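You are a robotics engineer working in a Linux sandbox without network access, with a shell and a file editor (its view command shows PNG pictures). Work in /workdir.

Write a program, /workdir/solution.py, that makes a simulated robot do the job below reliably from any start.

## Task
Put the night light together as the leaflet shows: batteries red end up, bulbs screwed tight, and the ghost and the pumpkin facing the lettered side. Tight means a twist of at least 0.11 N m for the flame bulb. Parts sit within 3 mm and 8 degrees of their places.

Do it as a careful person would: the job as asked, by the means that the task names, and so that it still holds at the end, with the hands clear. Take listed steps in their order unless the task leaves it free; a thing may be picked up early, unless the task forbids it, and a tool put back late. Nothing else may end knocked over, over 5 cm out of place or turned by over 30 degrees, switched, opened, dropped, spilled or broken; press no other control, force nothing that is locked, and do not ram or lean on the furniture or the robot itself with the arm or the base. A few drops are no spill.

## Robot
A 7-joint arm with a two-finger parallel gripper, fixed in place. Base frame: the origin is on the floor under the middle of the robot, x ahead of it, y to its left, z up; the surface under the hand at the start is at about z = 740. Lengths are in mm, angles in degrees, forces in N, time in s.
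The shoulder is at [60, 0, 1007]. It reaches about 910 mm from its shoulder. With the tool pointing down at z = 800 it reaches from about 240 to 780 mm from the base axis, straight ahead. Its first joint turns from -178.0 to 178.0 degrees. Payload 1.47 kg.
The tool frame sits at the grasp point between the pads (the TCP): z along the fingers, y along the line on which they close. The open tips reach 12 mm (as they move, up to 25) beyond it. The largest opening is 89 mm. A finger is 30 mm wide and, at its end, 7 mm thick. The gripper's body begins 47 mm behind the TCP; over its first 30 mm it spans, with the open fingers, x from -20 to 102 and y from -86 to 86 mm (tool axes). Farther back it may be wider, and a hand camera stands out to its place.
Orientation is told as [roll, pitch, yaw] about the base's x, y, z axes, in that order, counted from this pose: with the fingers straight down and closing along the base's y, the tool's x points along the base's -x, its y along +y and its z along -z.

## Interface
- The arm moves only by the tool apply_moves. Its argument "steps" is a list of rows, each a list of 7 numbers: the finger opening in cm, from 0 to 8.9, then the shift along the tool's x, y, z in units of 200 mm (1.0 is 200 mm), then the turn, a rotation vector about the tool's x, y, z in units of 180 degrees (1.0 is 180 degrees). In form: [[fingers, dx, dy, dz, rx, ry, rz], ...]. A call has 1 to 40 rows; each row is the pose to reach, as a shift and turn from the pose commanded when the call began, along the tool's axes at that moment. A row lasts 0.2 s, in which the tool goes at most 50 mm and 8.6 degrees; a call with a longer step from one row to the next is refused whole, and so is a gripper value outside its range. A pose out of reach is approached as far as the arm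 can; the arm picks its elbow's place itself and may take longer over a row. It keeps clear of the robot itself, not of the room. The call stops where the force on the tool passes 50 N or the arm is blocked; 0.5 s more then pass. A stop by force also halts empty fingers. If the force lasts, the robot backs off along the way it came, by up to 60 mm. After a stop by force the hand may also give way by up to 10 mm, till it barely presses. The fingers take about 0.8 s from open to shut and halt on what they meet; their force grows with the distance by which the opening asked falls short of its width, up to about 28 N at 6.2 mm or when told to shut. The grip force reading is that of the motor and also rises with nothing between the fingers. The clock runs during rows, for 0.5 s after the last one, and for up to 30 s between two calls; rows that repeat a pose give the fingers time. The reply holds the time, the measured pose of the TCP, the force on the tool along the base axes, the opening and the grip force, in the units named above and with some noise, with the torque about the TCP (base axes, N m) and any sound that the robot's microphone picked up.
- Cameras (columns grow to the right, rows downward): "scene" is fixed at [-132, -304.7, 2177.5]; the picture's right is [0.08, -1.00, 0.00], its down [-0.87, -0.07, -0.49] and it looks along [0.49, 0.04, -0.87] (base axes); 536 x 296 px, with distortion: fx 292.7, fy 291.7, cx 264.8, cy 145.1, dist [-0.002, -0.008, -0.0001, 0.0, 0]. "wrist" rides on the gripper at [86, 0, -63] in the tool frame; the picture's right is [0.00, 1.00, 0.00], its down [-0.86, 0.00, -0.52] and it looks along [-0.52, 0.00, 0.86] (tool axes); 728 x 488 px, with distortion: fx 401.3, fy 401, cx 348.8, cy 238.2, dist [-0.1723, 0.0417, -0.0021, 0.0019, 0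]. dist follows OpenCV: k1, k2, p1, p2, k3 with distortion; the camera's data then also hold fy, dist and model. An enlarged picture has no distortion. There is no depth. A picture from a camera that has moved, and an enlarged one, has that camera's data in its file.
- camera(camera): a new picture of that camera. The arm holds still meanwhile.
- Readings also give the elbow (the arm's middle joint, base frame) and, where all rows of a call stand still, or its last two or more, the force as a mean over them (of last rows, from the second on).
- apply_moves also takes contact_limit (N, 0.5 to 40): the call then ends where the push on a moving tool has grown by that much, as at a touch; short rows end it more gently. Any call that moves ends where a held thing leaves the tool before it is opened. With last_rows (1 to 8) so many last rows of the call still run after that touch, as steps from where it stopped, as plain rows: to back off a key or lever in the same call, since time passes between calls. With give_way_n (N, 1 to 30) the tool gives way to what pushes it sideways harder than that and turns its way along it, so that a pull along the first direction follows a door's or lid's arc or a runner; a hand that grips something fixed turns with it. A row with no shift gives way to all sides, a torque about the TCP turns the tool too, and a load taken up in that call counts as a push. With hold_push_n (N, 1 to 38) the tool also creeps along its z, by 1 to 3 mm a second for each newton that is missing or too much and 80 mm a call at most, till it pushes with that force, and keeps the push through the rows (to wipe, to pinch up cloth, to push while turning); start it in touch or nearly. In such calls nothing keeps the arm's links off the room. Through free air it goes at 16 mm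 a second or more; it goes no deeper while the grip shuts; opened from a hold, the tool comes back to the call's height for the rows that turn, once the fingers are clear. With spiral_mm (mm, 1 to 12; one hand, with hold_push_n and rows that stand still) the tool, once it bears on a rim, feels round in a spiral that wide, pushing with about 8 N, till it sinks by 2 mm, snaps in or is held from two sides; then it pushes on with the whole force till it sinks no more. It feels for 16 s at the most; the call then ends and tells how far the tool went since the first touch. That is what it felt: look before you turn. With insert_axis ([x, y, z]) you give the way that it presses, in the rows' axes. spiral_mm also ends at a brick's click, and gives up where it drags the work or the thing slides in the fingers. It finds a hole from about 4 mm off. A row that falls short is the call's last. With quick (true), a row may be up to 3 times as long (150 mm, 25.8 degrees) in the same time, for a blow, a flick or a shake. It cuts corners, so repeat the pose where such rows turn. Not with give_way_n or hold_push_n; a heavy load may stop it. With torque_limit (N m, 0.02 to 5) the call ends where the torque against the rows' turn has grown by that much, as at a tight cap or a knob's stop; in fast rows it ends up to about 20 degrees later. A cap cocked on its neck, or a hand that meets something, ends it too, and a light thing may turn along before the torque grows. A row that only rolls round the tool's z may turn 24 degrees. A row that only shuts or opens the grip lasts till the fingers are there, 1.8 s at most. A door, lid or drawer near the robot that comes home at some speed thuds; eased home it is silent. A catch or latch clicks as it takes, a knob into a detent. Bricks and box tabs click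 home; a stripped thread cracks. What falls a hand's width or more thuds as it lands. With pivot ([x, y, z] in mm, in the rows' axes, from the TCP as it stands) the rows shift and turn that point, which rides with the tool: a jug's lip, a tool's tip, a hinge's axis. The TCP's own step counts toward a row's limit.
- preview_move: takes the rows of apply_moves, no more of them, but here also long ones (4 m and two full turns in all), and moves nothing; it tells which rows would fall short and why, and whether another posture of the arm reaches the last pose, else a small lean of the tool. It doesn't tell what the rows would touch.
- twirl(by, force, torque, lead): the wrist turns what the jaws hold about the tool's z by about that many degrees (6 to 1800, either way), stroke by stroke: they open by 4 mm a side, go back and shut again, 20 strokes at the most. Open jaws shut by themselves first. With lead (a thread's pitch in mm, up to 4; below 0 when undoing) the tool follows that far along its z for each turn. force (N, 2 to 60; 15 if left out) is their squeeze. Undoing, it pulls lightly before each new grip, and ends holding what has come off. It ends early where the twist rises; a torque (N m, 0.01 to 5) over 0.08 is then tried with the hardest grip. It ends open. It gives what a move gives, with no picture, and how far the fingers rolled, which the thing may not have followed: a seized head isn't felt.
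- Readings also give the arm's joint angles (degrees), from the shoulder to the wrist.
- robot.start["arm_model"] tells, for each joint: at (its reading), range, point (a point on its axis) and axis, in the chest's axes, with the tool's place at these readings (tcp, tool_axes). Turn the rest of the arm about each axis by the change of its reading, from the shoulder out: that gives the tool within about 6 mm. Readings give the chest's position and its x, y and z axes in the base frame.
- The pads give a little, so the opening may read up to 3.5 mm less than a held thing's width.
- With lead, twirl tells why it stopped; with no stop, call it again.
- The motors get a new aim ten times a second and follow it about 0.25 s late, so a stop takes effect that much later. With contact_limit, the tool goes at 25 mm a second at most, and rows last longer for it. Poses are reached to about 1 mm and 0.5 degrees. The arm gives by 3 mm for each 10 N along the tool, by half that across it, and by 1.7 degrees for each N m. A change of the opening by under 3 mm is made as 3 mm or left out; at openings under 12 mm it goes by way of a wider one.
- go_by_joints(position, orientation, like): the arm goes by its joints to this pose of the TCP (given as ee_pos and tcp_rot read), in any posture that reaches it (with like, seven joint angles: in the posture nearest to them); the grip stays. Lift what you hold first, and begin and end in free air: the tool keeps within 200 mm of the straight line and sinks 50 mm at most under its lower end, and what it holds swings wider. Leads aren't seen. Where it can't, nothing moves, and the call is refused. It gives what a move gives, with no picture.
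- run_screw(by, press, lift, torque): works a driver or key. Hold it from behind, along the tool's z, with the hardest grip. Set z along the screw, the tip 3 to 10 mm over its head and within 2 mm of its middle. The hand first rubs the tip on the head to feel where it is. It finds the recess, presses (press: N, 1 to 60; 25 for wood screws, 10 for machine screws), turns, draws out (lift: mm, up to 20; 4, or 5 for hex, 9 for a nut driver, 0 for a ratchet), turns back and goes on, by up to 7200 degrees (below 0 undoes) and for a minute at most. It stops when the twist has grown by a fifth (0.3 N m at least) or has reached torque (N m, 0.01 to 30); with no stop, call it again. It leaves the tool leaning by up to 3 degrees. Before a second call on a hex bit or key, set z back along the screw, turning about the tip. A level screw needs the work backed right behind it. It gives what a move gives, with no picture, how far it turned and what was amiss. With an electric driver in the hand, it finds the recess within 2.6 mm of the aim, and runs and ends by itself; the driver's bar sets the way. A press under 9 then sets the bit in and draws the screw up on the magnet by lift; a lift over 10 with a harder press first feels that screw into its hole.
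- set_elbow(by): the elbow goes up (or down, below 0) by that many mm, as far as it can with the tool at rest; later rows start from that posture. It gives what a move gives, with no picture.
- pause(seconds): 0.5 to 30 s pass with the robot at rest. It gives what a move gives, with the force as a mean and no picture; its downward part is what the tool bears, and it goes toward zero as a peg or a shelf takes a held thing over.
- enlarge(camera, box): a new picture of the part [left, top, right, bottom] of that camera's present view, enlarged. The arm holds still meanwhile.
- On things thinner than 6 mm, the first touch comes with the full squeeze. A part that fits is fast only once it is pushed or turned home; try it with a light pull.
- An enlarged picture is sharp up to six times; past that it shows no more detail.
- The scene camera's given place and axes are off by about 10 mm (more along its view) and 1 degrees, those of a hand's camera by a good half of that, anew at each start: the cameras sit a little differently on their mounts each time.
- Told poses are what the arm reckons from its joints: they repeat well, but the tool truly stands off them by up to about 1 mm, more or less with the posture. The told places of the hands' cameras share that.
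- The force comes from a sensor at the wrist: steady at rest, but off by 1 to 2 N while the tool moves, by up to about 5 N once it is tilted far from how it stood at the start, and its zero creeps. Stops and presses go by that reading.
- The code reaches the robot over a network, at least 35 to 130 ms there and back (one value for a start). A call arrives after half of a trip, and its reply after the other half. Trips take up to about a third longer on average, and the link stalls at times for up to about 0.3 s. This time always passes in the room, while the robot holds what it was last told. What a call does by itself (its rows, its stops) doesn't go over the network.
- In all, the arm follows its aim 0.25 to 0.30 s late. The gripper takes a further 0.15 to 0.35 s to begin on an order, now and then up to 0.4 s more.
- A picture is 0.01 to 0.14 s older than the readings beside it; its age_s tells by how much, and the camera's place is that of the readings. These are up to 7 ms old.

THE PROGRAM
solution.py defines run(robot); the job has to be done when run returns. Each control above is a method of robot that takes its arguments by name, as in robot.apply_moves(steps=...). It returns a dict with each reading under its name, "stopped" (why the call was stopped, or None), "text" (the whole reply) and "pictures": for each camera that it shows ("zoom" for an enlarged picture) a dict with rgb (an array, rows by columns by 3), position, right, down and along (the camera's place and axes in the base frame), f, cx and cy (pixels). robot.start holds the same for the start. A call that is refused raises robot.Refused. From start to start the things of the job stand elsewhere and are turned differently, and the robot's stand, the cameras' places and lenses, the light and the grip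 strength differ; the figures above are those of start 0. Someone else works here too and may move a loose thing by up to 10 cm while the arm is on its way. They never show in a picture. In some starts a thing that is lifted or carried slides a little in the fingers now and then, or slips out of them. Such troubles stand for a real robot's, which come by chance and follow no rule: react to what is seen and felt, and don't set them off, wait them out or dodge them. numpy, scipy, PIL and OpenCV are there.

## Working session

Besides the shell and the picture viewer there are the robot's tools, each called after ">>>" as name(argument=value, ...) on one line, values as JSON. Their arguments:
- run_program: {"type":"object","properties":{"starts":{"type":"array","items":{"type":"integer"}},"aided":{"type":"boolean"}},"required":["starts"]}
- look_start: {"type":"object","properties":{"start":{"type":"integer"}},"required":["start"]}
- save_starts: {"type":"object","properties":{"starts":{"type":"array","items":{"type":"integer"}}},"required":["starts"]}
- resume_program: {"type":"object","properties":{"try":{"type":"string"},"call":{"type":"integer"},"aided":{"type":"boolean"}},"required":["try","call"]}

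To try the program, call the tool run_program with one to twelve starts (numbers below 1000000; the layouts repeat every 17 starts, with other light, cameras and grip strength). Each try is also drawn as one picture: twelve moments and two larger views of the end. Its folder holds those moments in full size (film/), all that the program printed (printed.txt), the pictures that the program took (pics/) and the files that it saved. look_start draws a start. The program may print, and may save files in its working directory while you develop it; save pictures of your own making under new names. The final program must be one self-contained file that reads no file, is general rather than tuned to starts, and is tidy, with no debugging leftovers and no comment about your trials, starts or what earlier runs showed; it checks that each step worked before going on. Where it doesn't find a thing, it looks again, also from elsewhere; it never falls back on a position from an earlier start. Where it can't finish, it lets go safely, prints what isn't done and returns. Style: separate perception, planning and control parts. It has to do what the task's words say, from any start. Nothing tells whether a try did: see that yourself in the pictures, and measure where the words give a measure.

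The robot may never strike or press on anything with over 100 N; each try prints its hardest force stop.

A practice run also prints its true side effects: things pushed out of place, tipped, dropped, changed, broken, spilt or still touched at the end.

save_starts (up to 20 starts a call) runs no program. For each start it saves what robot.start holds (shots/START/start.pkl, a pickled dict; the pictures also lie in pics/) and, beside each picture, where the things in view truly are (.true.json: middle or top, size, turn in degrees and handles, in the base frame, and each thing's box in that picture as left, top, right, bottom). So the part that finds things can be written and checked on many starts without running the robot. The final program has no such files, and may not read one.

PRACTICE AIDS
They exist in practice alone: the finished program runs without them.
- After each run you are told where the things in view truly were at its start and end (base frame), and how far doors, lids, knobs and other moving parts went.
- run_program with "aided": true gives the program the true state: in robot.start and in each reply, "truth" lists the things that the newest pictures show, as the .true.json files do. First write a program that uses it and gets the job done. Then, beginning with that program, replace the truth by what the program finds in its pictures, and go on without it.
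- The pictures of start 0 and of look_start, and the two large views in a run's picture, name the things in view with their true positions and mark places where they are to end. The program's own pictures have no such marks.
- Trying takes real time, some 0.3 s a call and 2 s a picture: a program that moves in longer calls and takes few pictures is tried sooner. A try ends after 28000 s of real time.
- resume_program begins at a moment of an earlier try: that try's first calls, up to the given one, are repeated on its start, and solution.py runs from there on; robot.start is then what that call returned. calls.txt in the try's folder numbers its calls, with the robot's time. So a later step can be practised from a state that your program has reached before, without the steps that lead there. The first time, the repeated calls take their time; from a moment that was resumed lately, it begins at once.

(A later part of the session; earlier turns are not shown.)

```bash
cd /workdir; cat src/d2_find.py
```

```text
class Skin:
    """Points on a painted surface, each of which stands for the same area."""

    def __init__(self, points, normals, paints, spacing):
        self.points, self.normals = np.array(points), np.array(normals)
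        self.layers = np.array([LAYERS.index(paint) for paint in paints])
        self.cell = spacing ** 2


def part_skin(shape):
    spacing = np.clip(shape.radius / 3, 3.5, 7.5)
    return Skin(*shape.surface(spacing), spacing)


def stand_skin():
    plate = plate_points(12.0)
    plate = plate[np.linalg.norm(plate[:, None, :2] - TUBE_TOPS[:, :2], axis=2).min(axis=1) > 18]
    tube, normals, paints = TUBE.surface(12.0)
    return Skin(np.vstack([plate] + [tube + top for top in TUBE_TOPS]),
                np.vstack([np.tile(UP, (len(plate), 1))] + [normals] * 3),
                ["dark"] * len(plate) + list(paints) * 3, 12.0)


def leaflet_skin():
    """The lower border of the sheet, and the desk before it."""
    xs = np.arange(-200.0, 201, 10)
    sheet = np.vstack([xs[:, None] * EX + up * unit(LEAFLET_TOP) for up in (4, 14, 24, 34)]
                      + [x * EX + np.arange(44, 150, 10)[:, None] * unit(LEAFLET_TOP)
                         for x in (-206, -196, 196, 206)])
    desk = grid_points(xs, [-4, -14], [0])
    normals = [unit(np.cross(EX, LEAFLET_TOP))] * len(sheet) + [UP] * len(desk)
    return Skin(np.vstack([sheet, desk]), normals, ["print"] * len(sheet) + ["wood"] * len(desk), 10)


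SKINS = {kind: part_skin(shape) for kind, shape in SHAPES.items()}


class Match(NamedTuple):
    pose: Pose
    score: float  # the area in the right paint less that in a wrong one, over all views
    area: float

    @property
    def share(self):
        return self.score / max(self.area, 1.0)


class Evidence:
    """The paints in some views, leaving out the pixels that known things cover."""

    def __init__(self, views, clouds=()):
        self.views = list(views)
        self.free = [~view.finger_mask for view in self.views]
        self.cover(clouds)

    def cover(self, clouds):
        self.free = [free & ~view.silhouette(clouds, 1.0)
                     for view, free in zip(self.views, self.free)]

    def best(self, skin, about, places, frames):
        """The best match of a skin, with its point 'about' at any place in any orientation."""
        score, area = np.zeros((2, len(frames), len(places)))
        points, middle = skin.points - about, places.mean(axis=0)
        reach = np.linalg.norm(points, axis=1).max() + np.ptp(places, axis=0).max()
        for view, free in zip(self.views, self.free):
            depth = view.camera.local(middle)[2]
            if depth < 1 or not view.framed(view.project(middle), -reach * view.f[0] / depth):
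                continue
            cell = skin.cell * np.sum((view.eye - middle) ** 2) / np.sum((view.eye - places) ** 2, 1)
            for i, R in enumerate(frames):
                offsets = points @ R.T
                facing = np.sum(skin.normals @ R.T * unit(view.eye - middle - offsets), axis=1)
                front = facing > 0.1
                pixels = view.project(places[:, None] + offsets[front])
                u, v = np.moveaxis(np.clip(pixels + 0.5, 0, view.size - 1).astype(int), -1, 0)
                weight = cell[:, None] * facing[front] * (free[v, u] & view.framed(pixels))
                right = view.paints[skin.layers[front], v, u]
                wrong = (1 - right) * (1 - 0.7 * view.paints[-1, v, u])
                score[i] += np.sum(weight * (right - wrong), axis=1)
                area[i] += weight.sum(axis=1)
        i, j = np.unravel_index(score.argmax(), score.shape)
        return Match(Pose(places[j] - frames[i] @ about, frames[i]), score[i, j], area[i, j])

    def match(self, skin, pose):
        return self.best(skin, np.zeros(3), pose.p[None], pose.R[None])

    def search(self, skin, pose, about, reach, swivel, steps, plane=np.eye(3)):
        """The best match, shifted along the plane's x and y and turned about its z."""
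        for step, angle in steps:
            span = np.arange(-round(reach / step), round(reach / step) + 1) * step
            count = round(swivel / angle)
            turns = [turn(plane[:, 2], k * angle) for k in range(-count, count + (swivel < 180))]
            found = self.best(skin, about, pose(about) + grid_points(span, span, [0]) @ plane.T,
                              np.array(turns) @ pose.R)
            pose, reach, swivel = found.pose, step, min(swivel, angle)
        return found

    def spots(self, paint, world, z, radius, least):
        """Places on and about the mat where the views agree on a patch of this paint."""
        half = MAT_HALF + 130
        xs, ys = (np.arange(-h, h, PLAN_CELL) for h in half)
        points = world.mat(grid_points(xs, ys, [z - MAT_Z])).reshape(len(xs), len(ys), 3)
        seen, marked = np.zeros((2, len(xs), len(ys)), np.float32)
        for view, free in zip(self.views, self.free):
            pixels = view.project(points)
            visible = view.framed(pixels) * sample(np.float32(free), pixels)
            seen += visible
            marked += visible * sample(view.paint(paint), pixels)
        if paint == "wood":
            marked *= world.near_mat(points, -15)
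        seen, marked = (cv2.GaussianBlur(m, (0, 0), radius / PLAN_CELL) for m in (seen, marked))
        votes = marked / (seen + 0.2)
        window = np.ones((2 * round(1.5 * radius / PLAN_CELL) + 5,) * 2)
        peaks = (votes >= cv2.dilate(votes, window)) & (votes > least)
        return points[peaks][np.argsort(-votes[peaks])][:10]


def fixtures(world):
    """Convex clouds for the stand's posts and tubes, and for the leaflet."""
    clouds = [pose(shape.cloud) for shape, pose in world.solids(without=world.things)]
    if world.leaflet is not None:
        clouds.append(world.leaflet(leaflet_points(20.0, margin=3.0)))
    return clouds


def clouds_of(things):
    return [thing.cloud for thing in things if thing.held is None]


def find_leaflet(views, world):
    skin, evidence = leaflet_skin(), Evidence(views)
    start = Pose([*world.mat([0, MAT_HALF[1] + 60, 0])[:2], DESK_Z], world.mat.R)
    found = max((evidence.search(skin, start.shifted(u * start.R[:, 0]), np.zeros(3), 70, 15,
                                 ((14, 5), (4, 1.5), (1.5, 0.5))) for u in (-130, 0, 130)),
                key=lambda match: match.score)
    return found.pose if found.share > 0.4 else None


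def stand_body(world):
    """The tubes and what sits on them, in the stand's frame."""
    return STAND_BODY + [(thing.shape, world.stand.inverse() @ thing.pose)
                         for thing in world.things if thing.tube is not None]


def find_stand(views, world):
    """The pose of the stand, or None. The bats tell the lettered side when it is first seen."""
    skin, evidence = stand_skin(), Evidence(views)
    if world.stand is None:
        spots = evidence.spots("dark", world, MAT_Z + STAND_THICKNESS, 35.0, 0.3)
        starts = [(Pose([*spot[:2], MAT_Z]), 75, 90) for spot in spots if world.near_mat(spot, 0)]
    else:
        starts = [(world.stand, 120, 50)]
    found = [evidence.search(skin, pose, np.zeros(3), reach, swivel, ((15, 10), (5, 3), (2, 1)))
             for pose, reach, swivel in starts]
    if not found:
        return None
    pose = max(found, key=lambda match: match.score).pose
    if world.stand is None:
        wings = (BATS[:, None] + grid_points(np.arange(-12, 13, 3), [-3, 0, 3], [0])).reshape(-1, 3)
        bats = Skin(wings, [UP] * len(wings), ["dark"] * len(wings), 3.0)
        pose = min(pose, pose @ Pose(R=turn(UP, 180)), key=lambda p: evidence.match(bats, p).share)
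    pose, share = fit_outline(views, stand_body(world), pose, standing(MAT_Z, 2.0),
                              spans=(6.0, 3.0, 1.5))
    return pose if share > 0.45 else None


def standing(z, spread):
    return lambda pose: np.r_[pose.axis[:2] / 0.001, (pose.p[2] - z) / spread]


def resting(world, shape, pose):
    """A prior for a shape that lies about so, perhaps across the edge of the mat."""
    tilt = angle_between(pose.axis, UP)
    under = world.support(pose(shape.cloud))
    under = np.r_[under, [world.support(pose(shape.cloud), slack).mean() for slack in (-3, 3)]]
    uneven, upright = np.ptp(under) > 0.1, tilt < 25 or tilt > 165
    axis = np.sign(pose.axis[2]) * UP if upright else pose.axis
    z = under.mean() + shape.rest_height(angle_between(axis, UP))
    lean = 0.15 if uneven else 0.01 if upright else 0.1

    def prior(other):
        leaning = (other.axis - axis)[:2] if upright else (other.axis - axis)[2:]
        return np.r_[leaning / lean, (other(shape.middle)[2] - z) / (3.0 if uneven else 0.7 if upright else 1.2)]
    return prior


def rest_pose(world, shape, spot, tilt, yaw=0.0):
    R = turn(UP, yaw) @ turn(EY, tilt)
    middle = np.array([*spot[:2], world.support(spot) + shape.rest_height(tilt)])
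    return Pose(middle - R @ shape.middle, R)


def find_parts(views, world):
    """Adds to the world those of the missing things that these views show."""
    evidence = Evidence(views, fixtures(world) + clouds_of(world.things))
    guesses = []
    for name, kind in KINDS.items():
        if not world.missing(name):
            continue
        shape, slim = SHAPES[name], name == "battery"
        heights = (DESK_Z + 10, MAT_Z + 20) if slim else (MAT_Z + 0.4 * shape.height,)
        for z in heights:
            for spot in evidence.spots(kind.paint, world, z, 0.6 * shape.radius, 0.06 if slim else 0.12):
                for tilt in kind.rests:
                    found = evidence.search(SKINS[name], rest_pose(world, shape, spot, tilt),
                                            shape.middle, 24, 180 * (tilt % 180 > 0),
                                            ((6, 30), (2, 10)))
                    usual = tilt == 0 or (name in ("bulb", "battery") and tilt < 180)
                    guesses.append((found.score * (1.0 if usual else 0.9), name, found))
    for _, name, found in sorted(guesses, key=lambda guess: -guess[0]):
        thing = Thing(name, found.pose)
        if not world.missing(name) or not shows(evidence.match(SKINS[name], found.pose), thing):
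            continue
        others = world.solids()
        thing.pose, share = fit_outline(views, thing.body, thing.pose,
                                        resting(world, thing.shape, thing.pose), others)
        inside = min(shape.distance(pose.local(thing.cloud)).min()
                     for shape, pose in others)
        if share > 0.4 and inside > -5 and shows(evidence.match(SKINS[name], thing.pose), thing):
            world.things.append(thing)
            evidence.cover(clouds_of([thing]))


def full_area(thing):
    """About the area of a thing in one view."""
    return len(SKINS[thing.kind].points) * SKINS[thing.kind].cell / 4


def shows(match, thing):
    return match.share > 0.25 and match.area > 0.35 * full_area(thing)


def vanished(views, world):
    """The loose things that these views should show and don't."""
    gone = []
    for thing in world.loose():
        others = [other for other in world.things if other is not thing]
        match = Evidence(views, fixtures(world) + clouds_of(others)).match(SKINS[thing.kind],
                                                                           thing.pose)
        if thing.kind != "cup" and match.area > 0.5 * full_area(thing) and match.share < -0.1:
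            gone.append(thing)
    return gone


def near(pose, spread, lean, frame=np.eye(3)):
    """A prior for a pose close to this one, with spreads along the axes of a frame."""
    return lambda other: np.r_[(other.p - pose.p) @ frame / spread,
                               (other.axis - pose.axis) @ frame / lean]


def relocate(view, world, thing):
    """Updates the pose of a loose thing from a near view. Returns whether it is there."""
    others = [other for other in world.things if other is not thing]
    evidence, skin = Evidence([view], fixtures(world) + clouds_of(others)), SKINS[thing.kind]
    perched = world.perched(thing)

    def fitted(start):
        prior = near(start, 2.0, 0.1) if perched else resting(world, thing.shape, start)
        return fit_outline([view], thing.body, start, prior, world.solids(without=[thing]))

    pose, share = fitted(thing.pose)
    if share < 0.75 and not perched:
        found = evidence.search(skin, thing.pose, thing.shape.middle, 20, 60 * (25 < thing.tilt < 165),
                                ((4, 15), (1.5, 5)))
        pose, share = max((pose, share), fitted(found.pose), key=lambda fit: fit[1])
    match = evidence.match(skin, pose)
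    if share < 0.5 or (match.area > 0.2 * full_area(thing) and share + match.share < 0.8):
        return False
    if np.linalg.norm(pose.p - thing.pose.p) > 5:
        thing.face_known = thing.kind not in FACES
    thing.pose = pose
    return True


def find_in_hand(view, world, thing):
    """Updates how a thing sits between the fingers. Returns whether it is there."""
    tool, others = view.tool, world.solids()
    evidence, skin = Evidence([view]), SKINS[thing.kind]

    def fitted(start):
        return fit_outline([view], thing.body, start, near(start, (3, 1, 3), (0.1, 0.03, 0.1), tool.R),
                           others, spans=(3.0, 1.5, 0.8))

    pose, share = fitted(tool @ thing.held)
    if share < 0.8:
        found = evidence.search(skin, tool @ thing.held, thing.shape.middle, 15, 32,
                                ((3, 8), (1, 3)), tool.R[:, [2, 0, 1]])
        pose, share = max((pose, share), fitted(found.pose), key=lambda fit: fit[1])
    if share < 0.45 or share + evidence.match(skin, pose).share < 0.7:
        return False
    thing.pose, thing.held = pose, tool.inverse() @ pose
    return True


def follow_stand(view, world):
    """Updates the pose of the stand from a near view. Returns whether it is there."""
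    load = [(world.load.shape, world.load.pose)] if world.load else []
    loose = [(thing.shape, thing.pose) for thing in world.loose()]
    pose, share = fit_outline([view], stand_body(world), world.stand,
                              near(world.stand, (3, 3, 0.3), 0.001), load + loose)
    if share > 0.55:
        world.move_stand(pose)
    return share > 0.55


def find_candle(views, world, tube):
    """The top of this tube, fitted together with what sits on it."""
    top, parts = world.tube_top(tube), world.on_tube(tube)
    body = [(TUBE, Pose())] + [(thing.shape, top.inverse() @ thing.pose) for thing in parts
                               if thing.checked]
    others = [(shape, pose) for shape, pose in world.solids(without=parts)
              if np.linalg.norm(pose.p - top.p) > 1]
    others += [(thing.shape, thing.pose) for thing in world.things
               if thing.held is not None or (thing in parts and not thing.checked)]
    return fit_outline(views, body, top, near(top, (1.5, 1.5, 1.0), 0.001), others, (2.0, 1.5, 0.8))


def find_on_tube(view, world, thing, top):
    """Updates the pose of a thing that was put on this tube's top. Returns whether it is there."""
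    entering, _, let_go, seated = KINDS[thing.kind].heights
    expected, others = seated if thing.tight else let_go, world.solids(without=[thing])
    upright = swing(thing.pose.axis, UP) @ thing.pose.R
    best, best_share = None, 0.5
    for height in np.r_[expected, np.arange(seated + 3, entering + 6, 5)]:
        start = Pose(top.p + height * UP, upright)
        pose, share = fit_outline([view], thing.body, start, near(start, (0.8, 0.8, 4), 0.05),
                                  others, spans=(3.0, 1.5, 0.8))
        if share > best_share:
            best, best_share = pose, share + 0.1 * (height == expected)
        if best_share > 0.85:
            break
    if best is not None:
        thing.pose = best
    return best is not None


FACE_ANGLES, FACE_HEIGHTS = np.arange(360.0), np.arange(13.0, 38.0)


def face_marks(kind):
    """Where the face is dark, by height and by angle from its middle."""
    return np.array([[any(cv2.pointPolygonTest(np.float32(mark), (abs(wrap(angle)), height), False)
                          >= 0 for mark in FACES[kind]) for angle in FACE_ANGLES]
                     for height in FACE_HEIGHTS], float)


FACE_MARKS = {kind: face_marks(kind) for kind in FACES}


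def read_face(views, thing, others):
    """Turns a shade's pose to where its face fits these views best, or is least ruled out.

    Returns whether the face was seen well.
    """
    out = np.array([level(angle - 90) for angle in FACE_ANGLES])
    radii = thing.shape.side_radius(FACE_HEIGHTS)
    points = thing.pose(radii[:, None, None] * out + FACE_HEIGHTS[:, None, None] * UP)
    normals = unit(out - np.gradient(radii)[:, None, None] * UP) @ thing.pose.R.T
    seen, dark = np.zeros((2,) + points.shape[:2])
    for view in views:
        weight = np.clip(np.sum(normals * unit(view.eye - points), axis=2) * 5 - 1, 0, 1)
        weight[weight > 0] *= view.sees(points[weight > 0], others, margin=2.0)
        if weight.sum() > 50:
            red = sample(np.float32(view.rgb[..., 0]), view.project(points))
            seen += weight
            dark += weight * np.clip(3 - 5 * red / np.percentile(red[weight > 0], 65), 0, 1)
    dark, seen = dark / np.maximum(seen, 1), np.minimum(seen, 1)
    marks = FACE_MARKS[thing.kind]
    hits, shown = (np.array([np.sum(np.roll(marks, k, axis=1) * image) for k in range(360)])
                   / marks.sum() for image in (dark, seen))
    score = 2 * hits - shown
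    spin = int(score.argmax())
    well_seen = hits[spin] > 0.4 and score[spin] > 0.25
    if score[spin] < 0.05:
        spin = int(gaussian_filter1d(score, 25, mode="wrap").argmax())
    thing.pose = thing.pose @ Pose(R=turn(UP, spin))
    return bool(well_seen)
```

```bash
cd /workdir; cat src/g_plan.py src/h_grasp.py src/k_hand.py
```

```text
CORNERS = grid_points([0, 0.5, 1], [0, 1], [0, 1])


def hand_points(opening):
    low, high = hand_boxes(opening)
    return (low[:, None] + CORNERS * (high - low)[:, None]).reshape(-1, 3)


def hand_gap(tool, opening, cloud, most=40.0):
    """The distance from the hand to the nearest of these points, up to a limit."""
    points, (lows, highs) = tool.local(cloud), hand_boxes(opening)
    points = points[np.all((points > lows.min(0) - most) & (points < highs.max(0) + most), axis=1)]
    for low, high in zip(lows, highs):
        close = points[np.all((points > low - most) & (points < high + most), axis=1)]
        if len(close):
            most = min(most, box_distance(close, low, high).min())
    return most


def by_cost(costs):
    """The indices of the finite costs, cheapest first."""
    return np.argsort(costs)[:np.isfinite(costs).sum()]


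def approach(tool):
    """The way by which the hand comes to a grasp and leaves it."""
    return unit(UP - 1.5 * tool.axis)


class Router:
    """Finds viewpoints and ways that the arm reaches and that touch nothing."""

    def __init__(self, model, world, mount):
        self.model, self.world, self.mount = model, world, mount

    def floor_gap(self, tool, opening):
        points = tool(hand_points(opening))
        return (points[:, 2] - self.world.support(points, slack=4.0)).min()

    def arm_gap(self, joints, cloud):
        """The room that the wrist and the forearm have."""
        points = self.model.forward(joints[None])[2][0]
        balls = np.vstack([np.linspace(points[3], points[5], 8), np.linspace(points[5], points[6], 4)])
        tall = cloud[cloud[:, 2] > balls[:, 2].min() - 100][::3]
        nearest = np.linalg.norm(tall[:, None] - balls, axis=2).min() if len(tall) else np.inf
        return min(nearest, balls[:, 2].min() - MAT_Z) - 60

    def ceiling(self):
        """The height above which the hand passes over the stand and all parts."""
        if self.world.stand is None:
            return DESK_Z + LEAFLET_TOP[2] + 20
        tops = [pose(shape.cloud)[:, 2].max() for shape, pose in self.world.solids()]
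        return max(tops + [MAT_Z + TUBE_TOPS[1, 2]]) + 15

    def _overhead(self, pose, points, ceiling):
        """This pose, raised over the ceiling and drawn back from the leaflet."""
        pose = pose.shifted(max(0.0, ceiling - pose(points)[:, 2].min()) * UP)
        leaflet = self.world.leaflet
        if leaflet is not None:
            x, y, z = leaflet.local(pose(points)).T
            beside = (np.abs(x) < LEAFLET_HALF_WIDTH + 60) & (z < LEAFLET_TOP[2] + 40)
            if beside.any():
                excess = (y - z * LEAFLET_TOP[1] / LEAFLET_TOP[2])[beside].max() + 35
                pose = pose.shifted(-max(0.0, excess) * leaflet.R[:, 1])
        return pose

    def within_reach(self, pose):
        inward = unit((self.model.shoulder - pose.p) * [1, 1, 0])
        options = [pose.shifted(d * inward) for d in (0, 15, 30, 50, 75, 105, 140, -30, -60)]
        Q, strain = self.model.solve(options, free_roll=True)
        best = np.argmin(np.where(np.isfinite(strain), np.arange(len(options)), 99))
        return options[best], Q[best]

    def route(self, start, joints, goal, opening, load):
        """Waypoints up, over everything, to above the goal, and the joint angles there."""
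        points, ceiling = np.vstack([hand_points(opening), load]), self.ceiling()
        first, q_first = self.within_reach(self._overhead(start, points, ceiling))
        last, q_last = self.within_reach(self._overhead(goal, points, ceiling))
        q_first[6] = joints[6] + wrap(q_first[6] - joints[6])
        count = 1 + int(max(np.linalg.norm(last.p - first.p) / 34,
                            np.abs(q_last - q_first).max() / 7))
        t = np.arange(1, count + 1)[:, None] / count
        frames = self.model.forward(q_first + t * (q_last - q_first))[1]
        way = [self._overhead(Pose(p, R), points, ceiling)
               for p, R in zip(first.p + t * (last.p - first.p), frames)]
        return [first] + way[:-1] + [last], q_last

    def tool_for_view(self, target, azimuth, elevation, distance, roll=0.0):
        """The tool pose from which the camera looks at the target toward this azimuth."""
        along = turn(level(azimuth + 90), elevation) @ level(azimuth)
        right = turn(along, roll) @ level(azimuth + 90)
        camera = Pose(target - distance * along, np.array([right, np.cross(along, right), along]).T)
        return camera @ self.mount.inverse()

    def best_free(self, tools, costs, joints, opening=89.0, room=20.0):
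        """The cheapest of these tool poses that is in reach and in free air, or None."""
        Q, strain = self.model.solve(tools)
        total = np.asarray(costs) + strain + np.abs(Q[:, 6] - joints[6]) / 400
        cloud = self.world.obstacles()
        lowest = self.ceiling() - MAT_Z if self.world.stand is None else 50
        for i in by_cost(total):
            if min(hand_gap(tools[i], opening, cloud), self.arm_gap(Q[i], cloud),
                   self.floor_gap(tools[i], opening) - lowest) > room:
                return tools[i]
        return None

    def overview(self, target, joints, height=430.0):
        """A pose from which the camera looks about straight down on the target."""
        outward = heading(target - self.model.shoulder)
        facing = outward if self.world.mat is None else heading(self.world.mat.R[:, 1])
        options = [(elevation, less, twist) for elevation in (88, 78, 68, 58)
                   for less in (0, 50, 100) for twist in (0, 25, -25, 50, -50)]
        tools = [self.tool_for_view(target, outward, elevation, height - less,
                                    180 + twist + wrap(outward - facing))
                 for elevation, less, twist in options]
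        return self.best_free(tools, [(90 - elevation) / 20 + less / 60 + abs(twist) / 25
                                      for elevation, less, twist in options], joints)

    def close_view(self, target, joints, azimuth=None, elevation=50.0, distance=210.0):
        """A pose for a near look at the target, toward about this azimuth if one is given."""
        outward = heading(target - self.model.shoulder)
        options = [(az, el, roll) for el in (elevation, elevation + 12, elevation + 24)
                   for az in (np.arange(0, 360, 30) + outward + 15 if azimuth is None
                              else azimuth + np.array([0, 15, -15, 30, -30, 45, -45]))
                   for roll in (0, 35, -35, 80, -80, 180)]
        tools = [self.tool_for_view(target, az, el, distance, roll) for az, el, roll in options]
        costs = [(0 if azimuth is None else abs(az - azimuth) / 20) + (el - elevation) / 12
                 + (angle_between(tool.axis, -UP) / 45) ** 2
                 for (az, el, _), tool in zip(options, tools)]
        return self.best_free(tools, costs, joints)

    def calibration_views(self, joints):
        """Poses about the stand that differ in roll, lean and height."""
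        middle = self.world.stand([0, 0, 110])
        outward = heading(middle - self.model.shoulder)
        for roll, lean, height, back in ((35, 0, 150, 40), (110, 0, 110, 0), (180, 25, 190, 20),
                                         (250, 0, 110, 0), (290, 20, 140, 0)):
            tools = [Pose(middle + height * UP - (back + more) * level(outward),
                          turn(UP, outward + roll + twist) @ turn(EY, lean) @ TOOL_DOWN)
                     for more in (0, 30, 60, 120) for twist in (0, 15, -15)]
            tool = self.best_free(tools, np.arange(len(tools)) / 10, joints, room=30.0)
            if tool is not None:
                yield tool


HOVER = 70.0
PAD_HALF, PAD_LENGTH = 15.0, 30.0
MOST_LEAN = 62.0
LEAST_GAP = 2.5


class Grasp(NamedTuple):
    tool: Pose
    held: Pose  # the thing in the tool's frame
    opening: float  # of the fingers on their way to it
    cost: float


def grasp_frame(azimuth, pitch):
    """A tool orientation in a thing's frame that closes across the thing's axis.

    At pitch 0 the fingers point down that axis; more pitch lowers the camera.
    """
    return turn(UP, azimuth) @ turn(EY, -pitch) @ TOOL_DOWN


@cache
def pad_places(name, pitch, fitting, best):
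    """Where the middle of the finger tips may lie (outward, height) on a part, and the costs."""
    kind, frame = KINDS[name], grasp_frame(0, pitch)
    low, _, high = kind.band
    tips = grid_points(np.arange(-14, 15), [0], np.arange(low - 14, high + 12))
    keep_out = {"collar": (22, 6.9), "battery": (10, 27) if fitting else None}.get(name)
    if name == "collar" and abs(pitch) > 90:
        (low, best, high), keep_out = (1, 4, 7), None
    heights = np.arange(low, high + 0.5)
    on_pad = (heights[:, None] * UP - tips[:, None]) @ frame
    depth = np.minimum.reduce([PAD_HALF - np.abs(on_pad[..., 0]), -on_pad[..., 2],
                               PAD_LENGTH + on_pad[..., 2]])
    hold = np.clip(depth / 3, 0, 1)
    length = hold.sum(axis=1)
    hold /= np.maximum(length, 1e-6)[:, None]
    costs = (np.maximum(min(11, high - low) - length, 0) / 3 + np.abs(hold @ heights - best) / 12
             + np.abs(np.sum(hold * on_pad[..., 0], axis=1)) / 15
             - np.sum(hold * on_pad[..., 2], axis=1) / 60)
    usable = length > 3.2
    if keep_out:
        barred = (grid_points(np.linspace(-1, 1, 23) * keep_out[0], [0],
                              keep_out[1] - np.arange(0, 30, 2)) - tips[:, None]) @ frame
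        usable &= ~np.any((np.abs(barred[..., 0]) < PAD_HALF) & (barred[..., 2] < 0), axis=1)
    order = by_cost(np.where(usable, costs, np.inf))
    return tips[order], costs[order]


def grip_width(name, pitch):
    return 2 * SHAPES[name].radius if name == "collar" and abs(pitch) > 90 else KINDS[name].width


def crowding(gap):
    return np.inf if gap < LEAST_GAP else (max(0.0, 10 - gap) / 4) ** 2


class Planner(Router):
    """Chooses how to take a part, and how to put it on its tube or down on the mat."""

    def room(self, tool, joints, opening, cloud):
        """The least gap that the hand has at this pose and on its ways to and from it."""
        hover = HOVER * approach(tool)
        shifts = [t * hover for t in (0, 0.2, 0.5, 1)] + [20 * UP, 50 * UP, hover + 50 * UP]
        gap = self.arm_gap(joints, cloud)
        cloud = cloud[np.sum((cloud - tool([0, 0, -110])) ** 2, axis=1) < 250 ** 2]
        for shift in shifts:
            if gap >= LEAST_GAP:
                gap = min(gap, hand_gap(tool.shifted(shift), opening, cloud, 10.0))
        return gap

    def _candidates(self, thing, fitting):
        """For each orientation of the tool, the best place of the pads that clears the desk."""
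        low_side, azimuths = heading(thing.pose.R.T @ -UP), np.arange(0, 360, 15)
        if 60 < thing.tilt < 120:
            azimuths = np.add.outer([0, 180], [0, 4, -4, 8, -8, 13, -13, 20, -20, 30, -30]).ravel()
        heights = (25, 10, 40) if thing.kind == "battery" and not fitting else KINDS[thing.kind].band[1:2]
        for pitch, height in product(range(-10, 81, 10) if fitting else range(-170, 181, 10), heights):
            tips, costs = pad_places(thing.kind, pitch, fitting, height)
            width = grip_width(thing.kind, pitch)
            corners = grid_points([-PAD_HALF, PAD_HALF], [-width / 2 - 11, width / 2 + 11], [0])
            for azimuth in low_side + azimuths:
                R = thing.pose.R @ grasp_frame(azimuth, pitch)
                lean = angle_between(R[:, 2], -UP)
                if lean > MOST_LEAN or not len(tips):
                    continue
                places = thing.pose(tips @ turn(UP, azimuth).T)
                ends = places[:, None] + corners @ R.T
                gaps = (ends[..., 2] - self.world.support(ends, 3.0)).min(axis=1)
                total = np.where(gaps > 1.8, costs + np.maximum(4 - gaps, 0) / 5, np.inf)
                i = total.argmin()
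                cost, style = total[i] + (lean / 55) ** 2 + abs(R[2, 1]) * 4, (pitch, height, i)
                cost += abs(height - heights[0]) / 30
                if fitting:
                    cost += (pitch / 40) ** 2 + 0.8 * (pitch < 0)
                if fitting and thing.kind in FACES:
                    cost, style = cost + min(2.0, (wrap(azimuth - 90) / 50) ** 2), (pitch, azimuth)
                if np.isfinite(cost):
                    yield Pose(places[i] - tip_depth(width) * R[:, 2], R), width, cost, style

    def _best_transfer(self, thing, fitting, setting_for):
        """The grasp that, with the best setting down that it allows, costs least."""
        options = list(self._candidates(thing, fitting))
        if not options:
            return None
        Q, strain = self.model.solve([option[0] for option in options])
        costs = strain + [option[2] for option in options]
        cloud, settings, best, limit = self.world.obstacles(without=[thing]), {}, None, np.inf
        for i in by_cost(costs):
            tool, width, _, style = options[i]
            if best and costs[i] + min(settings.values()) > limit - 0.2:
                break
            if costs[i] + settings.get(style, 0) >= limit or self.floor_gap(tool, width + 7) < 1:
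                continue
            held = tool.inverse() @ thing.pose
            cost, opening = min((costs[i] + extra + crowding(self.room(tool, Q[i], opening, cloud)),
                                 opening) for opening, extra in ((width + 14, 0), (width + 7, 1))
                                if self.floor_gap(tool, opening) >= 1)
            if cost < limit and style not in settings:
                settings[style] = setting_for(thing, held, width)[1]
            if cost < limit and cost + settings[style] < limit:
                limit = cost + settings[style]
                best = Grasp(tool, held, opening, limit)
        return best

    def _best_setting(self, thing, held, opening, goals, costs, also=()):
        """The cheapest of these poses of a held thing, and its cost; it also passes higher up."""
        tools = [goal @ held.inverse() for goal in goals]
        Q, strain = self.model.solve(tools)
        for rise in also:
            strain = np.maximum(strain, self.model.solve([t.shifted(rise * UP) for t in tools])[1])
        costs, cloud = strain + costs, self.world.obstacles(without=[thing])
        best, limit = None, np.inf
        for i in by_cost(costs):
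            if costs[i] >= limit:
                break
            if self.floor_gap(tools[i], opening) > 1.0:
                cost = costs[i] + crowding(self.room(tools[i], Q[i], opening, cloud))
                if cost < limit:
                    best, limit = goals[i], cost
        return best, limit

    def fitting(self, thing, held, width, tube, joints=None):
        """The pose at which a held part is let go on its tube, and its cost."""
        entering, engaged, let_go, _ = KINDS[thing.kind].heights
        height = engaged - 3 if thing.kind == "battery" else let_go
        spins = [0] if thing.kind in FACES else np.arange(0, 360, 15)
        goals = [self.world.tube_top(tube) @ Pose(height * UP, turn(UP, spin)) for spin in spins]
        costs = np.zeros(len(goals))
        if joints is not None:
            Q = self.model.solve([goal @ held.inverse() for goal in goals])[0]
            costs = np.abs(Q[:, 6] - joints[6]) / 400
        return self._best_setting(thing, held, width + 9, goals, costs, [entering + 35 - height])

    def _free_spots(self, thing):
        """A few roomy places on the mat, well within reach."""
        spots = self.world.mat(grid_points(np.arange(-380, 381, 20), np.arange(-110, 111, 20), [0]))
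        cloud = self.world.obstacles(without=[thing])[::4, :2]
        room = np.array([np.linalg.norm(cloud - spot[:2], axis=1).min() for spot in spots])
        reach = np.linalg.norm((spots - self.model.shoulder)[:, :2], axis=1)
        costs = (np.maximum(110 - room, 0) / 25 + np.maximum(np.abs(reach - 500) - 60, 0) / 50
                 + np.linalg.norm(spots - thing.middle, axis=1) / 1000)
        chosen = []
        for i in by_cost(np.where(room > thing.shape.reach + 10, costs, np.inf)):
            if len(chosen) < 3 and all(np.linalg.norm(spots[i] - spot) > 70 for spot, _ in chosen):
                chosen.append((spots[i], costs[i]))
        return chosen

    def parking(self, thing, held, width, spots=None):
        """The pose at which a held part is put down on the mat, to be taken anew, and its cost."""
        azimuth = heading(held.R.T @ EY) - 90
        goals, costs, next_tools = [], [], []
        for (spot, cost), tilt, flip, yaw in product(spots or self._free_spots(thing),
                                                     KINDS[thing.kind].rests, (0, 180), range(0, 360, 30)):
            rest = rest_pose(self.world, thing.shape, spot, tilt, yaw)
            goal = rest @ Pose(R=turn(UP, flip - azimuth))
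            lean = angle_between((goal @ held.inverse()).axis, -UP)
            if lean <= MOST_LEAN and (tilt or not flip):
                again = grasp_frame(0, max(0, tilt - 45))
                goals.append(goal)
                next_tools.append(rest @ Pose(thing.shape.middle - 25 * again[:, 2], again))
                costs.append(cost + (lean / 55) ** 2 + (tilt / 60) ** 2)
        if not goals:
            return None, np.inf
        costs = costs + np.minimum(self.model.solve(next_tools)[1], 5)
        return self._best_setting(thing, held, width + 9, goals, costs)

    def grasp_to_fit(self, thing, tube):
        return self._best_transfer(thing, True, lambda *grip: self.fitting(*grip, tube))

    def grasp_to_park(self, thing):
        spots = self._free_spots(thing)
        return self._best_transfer(thing, False, lambda *grip: self.parking(*grip, spots))

    def release_height(self, thing, top):
        """How low over a tube's top the held part can go before the hand touches something."""
        _, engaged, let_go, _ = KINDS[thing.kind].heights
        cloud, upright = self.world.obstacles(), swing(thing.pose.axis, UP) @ thing.pose.R
        for height in np.arange(let_go, engaged, 1.0):
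            tool = Pose(top.p + height * UP, upright) @ thing.held.inverse()
            if hand_gap(tool, KINDS[thing.kind].width + 2, cloud) > LEAST_GAP:
                return height
        return engaged

    def screwing(self, bulb, joints):
        """The tool's pose for turning a bulb that sits on its tube."""
        place = bulb.pose.p + (6 + tip_depth(KINDS["bulb"].width)) * UP
        tools = [Pose(place, turn(UP, roll) @ TOOL_DOWN) for roll in np.arange(0, 360, 15)]
        Q, strain = self.model.solve(tools)
        cloud = self.world.obstacles(without=[bulb])
        costs = [s + abs(q[6]) / 100 + abs(q[6] - joints[6]) / 400
                 + crowding(self.room(tool, q, 47.0, cloud)) for tool, q, s in zip(tools, Q, strain)]
        return tools[np.argmin(costs)] if np.isfinite(min(costs)) else None


# =============================================================================
# Control
# =============================================================================

def reported_pose(reply):
    turned = Rotation.from_euler("xyz", reply["tcp_rot"], degrees=True).as_matrix()
    return Pose(reply["ee_pos"], turned @ TOOL_DOWN)


def between(a, b, t):
    spin = Rotation.from_rotvec(t * turn_vector(a.R.T @ b.R), degrees=True).as_matrix()
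    return Pose(a.p + t * (b.p - a.p), a.R @ spin)


class Hand:
    """Moves the tool and the fingers, and takes the pictures."""

    MAX_ROWS = 40

    def __init__(self, robot):
        self.robot, self.reply = robot, robot.start
        self.model = ArmModel(robot.start)
        self.asked_opening = 89.0
        self.calibration = Calibration()
        self.first_picture = robot.start["pictures"]["wrist"]
        self.told_mount = self.pose.inverse() @ self._view(self.first_picture).told

    @property
    def pose(self):
        return reported_pose(self.reply)

    @property
    def joints(self):
        return np.array(self.reply["joint angles"], float)

    @property
    def opening(self):
        return float(self.reply["opening"])

    @property
    def force(self):
        return np.array(self.reply["ft_force"], float)

    def send(self, poses, **options):
        """One call through these poses. Returns why it stopped, or None."""
        base = self.pose
        rows = [[self.asked_opening / 10, *(base.local(pose.p) / 200),
                 *(turn_vector(base.R.T @ pose.R) / 180)] for pose in poses]
        self.reply = self.robot.apply_moves(steps=np.array(rows).tolist(), **options)
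        short = [key for key in self.reply if key.startswith("out of reach")]
        return self.reply["stopped"] or (short[0] if short else None)

    def move(self, *waypoints, step=35.0, **options):
        """Goes straight from waypoint to waypoint. Returns why it stopped, or None."""
        poses = [self.pose]
        for goal in waypoints:
            start = poses[-1]
            count = int(np.ceil(max(np.linalg.norm(goal.p - start.p) / step, 1e-6,
                                    np.linalg.norm(turn_vector(start.R.T @ goal.R)) / 7.5)))
            poses += [between(start, goal, (i + 1) / count) for i in range(count)]
        poses = poses[1:]
        while poses:
            base = self.pose.R
            count = 1
            while (count < min(len(poses), self.MAX_ROWS)
                   and np.linalg.norm(turn_vector(base.T @ poses[count].R)) < 100):
                count += 1
            stopped = self.send(poses[:count], **options)
            if stopped:
                return stopped
            poses = poses[count:]
        return None

    def set_fingers(self, opening):
        self.asked_opening = float(np.clip(opening, 0, 89))
        return self.send([self.pose] * 2)

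    def go_by_joints(self, pose, joints):
        orientation = Rotation.from_matrix(pose.R @ TOOL_DOWN.T).as_euler("xyz", degrees=True)
        try:
            self.reply = self.robot.go_by_joints(position=pose.p.tolist(),
                                                 orientation=orientation.tolist(),
                                                 like=joints.tolist())
        except self.robot.Refused as refusal:
            return str(refusal)
        return self.reply["stopped"]

    def _view(self, picture):
        return View(picture, self.pose, self.opening, self.calibration)

    def look(self):
        return self._view(self.robot.camera(camera="wrist")["pictures"]["wrist"])

    def present_view(self):
        """The camera's geometry as it stands now, without a new picture."""
        view = self._view(self.first_picture)
        view.told = self.pose @ self.told_mount
        return view

    def look_at(self, points):
        """An enlarged picture that takes in these points."""
        view = self.present_view()
        pixels = np.clip(view.project(points), 0, view.size)
        low, high = pixels.min(axis=0), pixels.max(axis=0)
        half = view.size / 2 * np.clip(((high - low) / view.size).max(), 1 / 6, 1)
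        middle = np.clip((low + high) / 2, half, view.size - half)
        box = np.r_[middle - half, middle + half].round().astype(int).tolist()
        return self._view(self.robot.enlarge(camera="wrist", box=box)["pictures"]["zoom"])
```

```bash
cd /workdir; cat dev/mk.sh dev/xlib.py dev/e8.py dev/data.py dev/t_plan.py dev/tools.py dev/mont.py dev/e5lib.py; ls runs
```

```text
#!/bin/bash
cd /workdir; cat src/*.py dev/xlib.py "$@" > solution.py; python3 -m py_compile solution.py
import pickle
np.set_printoptions(suppress=True,precision=2,linewidth=170)
LOG=[]
def keep(tag,v,**k):
    v._contrast=None
    LOG.append((tag,{a:(b.__dict__ if isinstance(b,Pose) else b) for a,b in v.__dict__.items()},k)); return v
def dump(): pickle.dump(LOG,open('log.pkl','wb'))
def show(H,t=''):
    l=H.reply
    print(t,'t',l['clock'],l['ee_pos'],l['tcp_rot'],'F',l['ft_force'],'T',l['ft_torque'],'op',l['opening'],l['grasp_force'],'STOP' if l['stopped'] else '',(l['stopped'] or '')[:110],{k:v for k,v in l.items() if 'stopped' not in k and k not in ('clock','ee_pos','tcp_rot','ft_force','ft_torque','opening','grasp_force','stopped','text','truth','pictures','joint angles','elbow','chest position','chest axes',"joints allow a turn about the tool's z of")} or '')
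def down(yaw,phi=0): return turn(UP,yaw)@turn(EY,-phi)@TOOL_DOWN
def fly(H,pose,z=960):
    a=H.pose; hi=Pose([*pose.p[:2],max(z,pose.p[2])],pose.R)
    if a.p[2]<z: H.move(Pose([*a.p[:2],z],a.R))
    Q,s=H.model.solve([hi])
    if not np.isfinite(s[0]): print('no ik',hi.p); return False
    r=H.go_by_joints(hi,Q[0])
    if r: print('gbj',r); return False
    if hi.p[2]>pose.p[2]: H.move(pose)
    return True
def cube(c,r): return np.array(c)+r*np.array([[i,j,k] for i in(-1,1) for j in(-1,1) for k in(-1,1)])
MOUNT=Pose([86,0,-63],Rotation.from_euler('xyz',[-31.14,0,90],degrees=True).as_matrix())
def viewpose(X,az,el,dist):
    a=np.cos(np.radians(el))*level(az)-np.sin(np.radians(el))*UP; r=level(az+90)
    return Pose(np.array(X)-dist*a,np.array([r,np.cross(a,r),a]).T)@MOUNT.inverse()
def scene(H,X,size=45):
    p=H.robot.start['pictures']['scene']; d=np.array(X)-p['position']; u=p['f']*(d@p['right'])/(d@p['along'])+p['cx']; v=p['f']*(d@p['down'])/(d@p['along'])+p['cy']
    H.robot.enlarge(camera='scene',box=[int(u-size*1.8),int(v-size),int(u+size*1.8),int(v+size)])
def truth(H,name): return [(t['centre'],t['yaw'],t['tilt']) for t in H.reply['truth'] if name in t['name']]
def travel(H,PL,goal):
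    way,q=PL.route(H.pose,H.joints,goal,H.opening,np.zeros((0,3)))
    r=H.move(*way)
    if r or np.abs(H.joints-q).max()>30:
        if r: print('short',r[:30],np.round(H.joints),np.round(q))
        r=H.go_by_joints(way[-1],q)
        if r: print('gbj',r)
    r=H.move(goal)
    if r: print('fail',r)
def run(robot):
    H=Hand(robot); W=World(); PL=Planner(H.model,W,H.told_mount); TR={}
    def see(tag,v=None):
        v=v or H.look(); keep(tag,v); return v
    views=[keep('first',H.present_view())]
    mat,whole=find_mat(views)
    for k in range(4):
        T=PL.overview(mat.p,H.joints,520)
        if k==0:
            H.move(H.pose.shifted([0,0,max(0,1090-H.pose.p[2])])); r=H.go_by_joints(T,H.model.solve([T])[0][0])
            if r: print('first',r); travel(H,PL,T)
        else: travel(H,PL,T)
        views.append(see('find')); mat,whole=find_mat(views)
        if whole: break
    W.mat=mat; print('mat',k,mat.p,round(heading(mat.R[:,0]),1),whole)
    for u in (-390,-130,130,390):
        travel(H,PL,PL.overview(mat([u,0,0]),H.joints)); see('survey'); H.reply=robot.pause(seconds=.5)
        for t in H.reply['truth']: TR[(t['name'],*np.round(np.array(t['centre'])/15))]=t
    T=list(TR.values()); LOG.append(('truth',{},{'t':T}))
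    s=[t for t in T if 'stand' in t['name']][0]; W.stand=Pose([*s['centre'][:2],746],turn(UP,s['yaw']))
    c=W.stand([0,0,110]); az=heading(c-H.model.shoulder)
    for dy,ph,z,back in ((35,0,150,40),(110,0,110,0),(180,-25,190,20),(250,0,110,0),(290,-20,140,0)):
        o=[Pose(c+z*UP-(back+b)*level(az),down(az+dy+e,ph)) for b in (0,30,60) for e in (0,15,-15)]
        P=PL.best_free(o,np.arange(9)*.1,H.joints)
        if P is None: print('nocal',dy); continue
        travel(H,PL,P); see('cal')
    rng=np.random.default_rng(0); done=set()
    for t in T:
        if t['name'] in done or t['name'].split()[-1] in('stand','board','leaflet'): continue
        done.add(t['name']); X=np.array(t['centre'])
        az=t['yaw']+90+rng.uniform(-30,30) if 'shade' in t['name'] else None
        P=PL.close_view(X,H.joints,az,45,230) or PL.close_view(X,H.joints,None,45,230)
        if P is None: print('noview',t['name']); continue
        travel(H,PL,P); keep('close',H.look_at(cube(X,36)),t=t)
    dump()
exec(open('/workdir/dev/tools.py').read())
RUNS=['011_start0','012_start1','011_start3','012_start4','012_start5','012_start7','012_start11','012_start12','012_start14','012_start15','012_start16']
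KIND={'drip collar':'collar','battery':'battery','flame bulb':'bulb','ghost shade':'ghost','pumpkin shade':'pumpkin','candy corn shade':'corn'}
def loadx(run):
    out=[];T=None
    for tag,d,k in pickle.load(open(f'/workdir/runs/{run}/log.pkl','rb')):
        if tag=='truth': T=k['t']; continue
        v=View.__new__(View); v.__dict__={a:(Pose(b['p'],b['R']) if isinstance(b,dict) and 'R' in b else b) for a,b in d.items()}; out.append((tag,v,k))
    C=Calibration()
    for t,v,k in out: v.calibration=C; v.__dict__.pop('camera',0)
    c=f'/workdir/runs/{run}/mount.pkl'
    if os.path.exists(c): p,R=pickle.load(open(c,'rb')); E=Pose(p,R)
    else:
        E=calibrate([v for t,v,k in out if t!='close']); pickle.dump((E.p,E.R),open(c,'wb'))
    C.mount_error=E; C.balance=white_balance([v for t,v,k in out if t in('survey','find')])
    return out,T,E
def true_things(V,T,run):
    c=f'/workdir/runs/{run}/things.pkl'
    if os.path.exists(c): return [(k,Pose(p,R),q) for k,p,R,q in pickle.load(open(c,'rb'))]
    out=[]
    views=[v for t,v,k in V]
    for t in T:
        if t['name'] not in KIND: continue
        kind=KIND[t['name']]; sh=SHAPES[kind]; C=np.array(t['centre']); best=None
        if any(k==kind and np.linalg.norm(P(sh.middle)-C)<10 for k,P,q in out): continue
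        for d in ([0] if t['tilt']==0 else np.arange(0,360,90) if t['tilt']>60 else np.arange(0,360,45)):
            R=turn(UP,t['yaw']+d)@turn(EY,t['tilt'])@turn(UP,-d if t['tilt']<60 else 0); P0=Pose(C-R@sh.middle,R)
            P,q=fit_outline(views,[(sh,Pose())],P0,lambda p:np.r_[(p(sh.middle)-C)/1.0,(p.axis-P0.axis)/.03],spans=(2,1))
            if best is None or q>best[2]: best=(kind,P,q)
        out.append(best)
    pickle.dump([(k,P.p,P.R,q) for k,P,q in out],open(c,'wb')); return out
def true_world(V,T,run):
    W=World(); g=lambda n:[t for t in T if n in t['name']][0]
    s=g('stand'); W.stand=Pose([*s['centre'][:2],746],turn(UP,s['yaw']))
    s=g('board'); W.mat=Pose([*s['centre'][:2],746],turn(UP,s['yaw']))
    if any('leaflet' in t['name'] for t in T): s=g('leaflet'); W.leaflet=Pose([*s['centre'][:2],740],turn(UP,s['yaw']))@Pose([0,-96.5,0])
    W.things=[Thing(k,P) for k,P,q in true_things(V,T,run)]
    return W
exec(open('/workdir/dev/data.py').read())
import time
STEPS=[(k,t) for k in('collar','battery','bulb') for t in(0,2,1)]+[('ghost',0),('corn',2),('pumpkin',1)]
def desc(g):
    e=g.held.R.T@UP; y=g.held.R.T@EY; ez=np.cross(y,UP)
    return 'c%.1f l%.0f p%.0f o%.0f'%(g.cost,angle_between(g.tool.axis,-UP),np.degrees(np.arctan2(e@ez,-e[2])),g.opening)
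def simulate(W,PL,quiet=False):
    o=[]
    for kind,tube in STEPS:
        for n in range(4):
            t0=time.time(); c=[(PL.grasp_to_fit(t,tube),t) for t in W.loose(kind)]; c=[x for x in c if x[0]]
            if c and (n or min(x[0].cost for x in c)<6 or not any(PL.grasp_to_park(t) for t in W.loose(kind))):
                g,t=min(c,key=lambda x:x[0].cost); t.tube=tube; t.pose=W.tube_top(tube)@Pose(KINDS[kind].heights[3]*UP)
                if g.cost>(4 if t.kind!='bulb' else 5.5) or n: o.append(f'{kind}{tube} {desc(g)}')
                if kind=='bulb' and PL.screwing(t,np.zeros(7)) is None: o.append('NOSCREW')
                break
            c=[(PL.grasp_to_park(t),t) for t in W.loose(kind)]; c=[x for x in c if x[0]]
            if not c: o.append(f'{kind}{tube} STUCK '+str([(W.mat.local(t.middle).round(),round(t.tilt)) for t in W.loose(kind)])); W.things.remove(W.loose(kind)[0]); break
            g,t=min(c,key=lambda x:x[0].cost); t.pose=PL.parking(t,g.held,KINDS[kind].width)[0]; o.append(f'PARK {kind} {desc(g)} ->{t.tilt:.0f} {time.time()-t0:.0f}s')
    return o
if __name__=='__main__':
  for r in RUNS[int(sys.argv[1])::2]:
    V,T,E=loadx(r); vs=[v for t,v,k in V if t in('find','survey','cal')]; c=f'/workdir/runs/{r}/world.pkl'
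    if os.path.exists(c): W=pickle.load(open(c,'rb'))
    else:
        W=World(); W.mat,wh=find_mat(vs[:5]); W.leaflet=find_leaflet(vs,W); W.stand=find_stand(vs,W); find_parts(vs,W)
        for t in W.things:
            if t.kind in FACES: t.pose=true_world(V,T,r).loose(t.kind)[0].pose
        pickle.dump(W,open(c,'wb'))
    st=pickle.load(open(f'/workdir/shots/{r.split("start")[1]}/start.pkl','rb')); PL=Planner(ArmModel(st),W,None); t0=time.time()
    print(r,simulate(W,PL),round(time.time()-t0),flush=True)
import sys,glob,pickle,os
np_src=''.join(open(f).read() for f in sorted(glob.glob('/workdir/src/*.py')))
exec(compile(np_src,'solution_src','exec'))
np.set_printoptions(suppress=True,precision=2,linewidth=170)
def draw(view,body,pose,others=(),im=None,col=(255,0,255),sc=1):
    im=cv2.resize(view.rgb,None,fx=sc,fy=sc) if im is None else im
    e=Edges(view,body,pose,others,1.0)
    if len(e.points)==0: return im
    g,w=e.match(pose,0.4)
    for u,gg,ww in zip(view.project(e.start),g,w):
        ok=abs(gg)<max(.45,e.pixel) and ww>.05
        cv2.circle(im,tuple(int(x) for x in ((u+.5)*sc-.5)*16),int(16*1.3),col if ok else (0,255,255),-1,cv2.LINE_AA,4)
    return im
def mont(ims,cols,sc=1,out='/tmp/a.png',size=(728,488)):
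    w,h=int(size[0]*sc),int(size[1]*sc); W=np.zeros((h*((len(ims)+cols-1)//cols),w*cols,3),np.uint8)
    for i,im in enumerate(ims):
        k=min(w/im.shape[1],h/im.shape[0]); im=cv2.resize(im,(int(im.shape[1]*k),int(im.shape[0]*k)),interpolation=cv2.INTER_AREA)
        W[i//cols*h:i//cols*h+im.shape[0],i%cols*w:i%cols*w+im.shape[1]]=im
    cv2.imwrite(out,W[...,::-1])
def load(run):
    out=[]
    for tag,d,k in pickle.load(open(glob.glob(f'/workdir/runs/{run}*/log.pkl')[0],'rb')):
        v=View.__new__(View); v.__dict__={a:(Pose(b['p'],b['R']) if isinstance(b,dict) and 'R' in b else b) for a,b in d.items()}; out.append((tag,v,k))
    return out
import sys,glob
from PIL import Image
out=sys.argv[1]; cols=int(sys.argv[2]); sc=float(sys.argv[3]); fs=sys.argv[4:]
w,h=int(728*sc),int(488*sc)
W=Image.new('RGB',(w*cols,h*((len(fs)+cols-1)//cols)))
for i,f in enumerate(fs):
    im=Image.open(f).convert('RGB'); k=min(w/im.width,h/im.height); im=im.resize((int(im.width*k),int(im.height*k)),Image.LANCZOS)
    W.paste(im,((i%cols)*w,(i//cols)*h))
W.save(out)
def grasp(psi,phi,h,d,w):
    e=level(psi); z=-np.cos(np.radians(phi))*UP+np.sin(np.radians(phi))*e; y=level(psi+90)
    return Pose(h*UP+(d-tip_depth(w))*z,np.array([np.cross(y,z),y,z]).T)
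def rest(z): return lambda p:np.r_[p.axis[:2]*2000,(p.p[2]-z)/1.5]
def inhand(H,g0):
    T=H.pose
    def prior(p):
        l=T.inverse()@p; return np.r_[(l.p-g0.p)/[3,1,3],(l.axis-g0.axis)/[.1,.02,.1]]
    return prior
def setup(robot):
    H=Hand(robot); S=Pose([548,-240,746],turn(UP,82)); V=[]
    c=S([0,0,100])
    for P in (Pose(c+[-40,0,130],down(10)),Pose(c+[0,0,100],down(80)),Pose(c+[-20,0,180],down(150,-25)),Pose(c+[0,0,100],down(-170)),Pose(c+[0,0,130],down(-90,-20))):
        if fly(H,P,980): V.append(keep('cal',H.look()))
    H.mount_error=calibrate(V)
    for v in V: v.camera=v.told@H.mount_error
    S,q=fit_outline(V,STAND_BODY,S,up); print(H.mount_error.p,turn_vector(H.mount_error.R),S.p,heading(S.R[:,0]),q)
    return H,S
up=lambda p:p.axis[:2]*2000
def pick(H,kind,P,g,w,prior):
    b=[(SHAPES[kind],Pose())]; T=P@g
    fly(H,T.shifted([0,0,60]),950); H.set_fingers(w+16)
    v=keep(kind+'_hover',H.look_at(cube(P(SHAPES[kind].middle),26))); P2,q=fit_outline([v],b,P,prior); print(kind,'fit',P2.p,P2.axis,round(q,2))
    P2=Pose(P2.p,swing(P.axis,P2.axis)@P.R); T=P2@g
    H.move(T.shifted([0,0,60]),T,step=20); show(H,'down'); H.set_fingers(w-8); show(H,'shut')
    held=H.pose.inverse()@P2
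    H.move(H.pose.shifted([0,0,70]),step=20); show(H,'lift')
    v=keep(kind+'_held',H.look_at(cube((H.pose@held)(SHAPES[kind].middle),26)),held=held.__dict__)
    P3,q=fit_outline([v],b,H.pose@held,inhand(H,held),spans=(3,1.5,.8)); h2=H.pose.inverse()@P3; print(' held',held.p,held.axis,'->',h2.p,h2.axis,round(q,2))
    return Pose(h2.p,swing(held.axis,h2.axis)@held.R)
def over(H,kind,held,S,i,spin,gap=12):
    top=S(TUBE_TOPS[i]); goal=Pose(top+[0,0,gap],turn(UP,spin)); 
    fly(H,goal@held.inverse(),1000)
    v=keep(kind+'_over',H.look_at(np.r_[cube(top+[0,0,-10],20),cube(goal(SHAPES[kind].middle),24)]))
    P3,q=fit_outline([v],[(SHAPES[kind],Pose())],H.pose@held,inhand(H,held),[(TUBE,Pose(top))],spans=(2,1.5,.8))
    tp,q2=fit_outline([v],[(TUBE,Pose())],Pose(top),lambda p:np.r_[p.axis[:2]*2000,(p.p-top)/1.5],[(SHAPES[kind],P3)],spans=(2,1.5,.8))
    print(' over',P3.p-goal.p,P3.axis,round(q,2),'tube',tp.p-top,round(q2,2))
    T=H.pose.turned(swing(P3.axis,UP),P3.p).shifted(tp.p+[0,0,3]-P3.p); H.move(T); print(' err',H.pose.p-T.p)
    return T.shifted([0,0,-3])
def lower(H,T,depth,step=2,lim=4):
    r=H.move(T.shifted([0,0,-depth]),step=step,contact_limit=lim); show(H,' lower %.1f'%(T.p[2]-H.pose.p[2]))
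def away(H,w):
    H.set_fingers(w+8); H.move(H.pose.shifted([0,0,75]),step=20)

def resumed(robot,n):
    now=robot.start; st=pickle.load(open(f'/workdir/shots/{n}/start.pkl','rb'))
    class Rb:
        start=st; Refused=robot.Refused
        def __getattr__(s,k): return getattr(robot,k)
    H=Hand(Rb()); H.reply=robot.pause(seconds=0.5); H.asked_opening=H.opening
    return H
002_start1
003_start2
004_start9
005_start9
006_start10
007_start10
008_start10
009_start10
010_start10
011_start0
011_start3
012_start1
012_start11
012_start12
012_start14
012_start15
012_start16
012_start4
012_start5
012_start7
```

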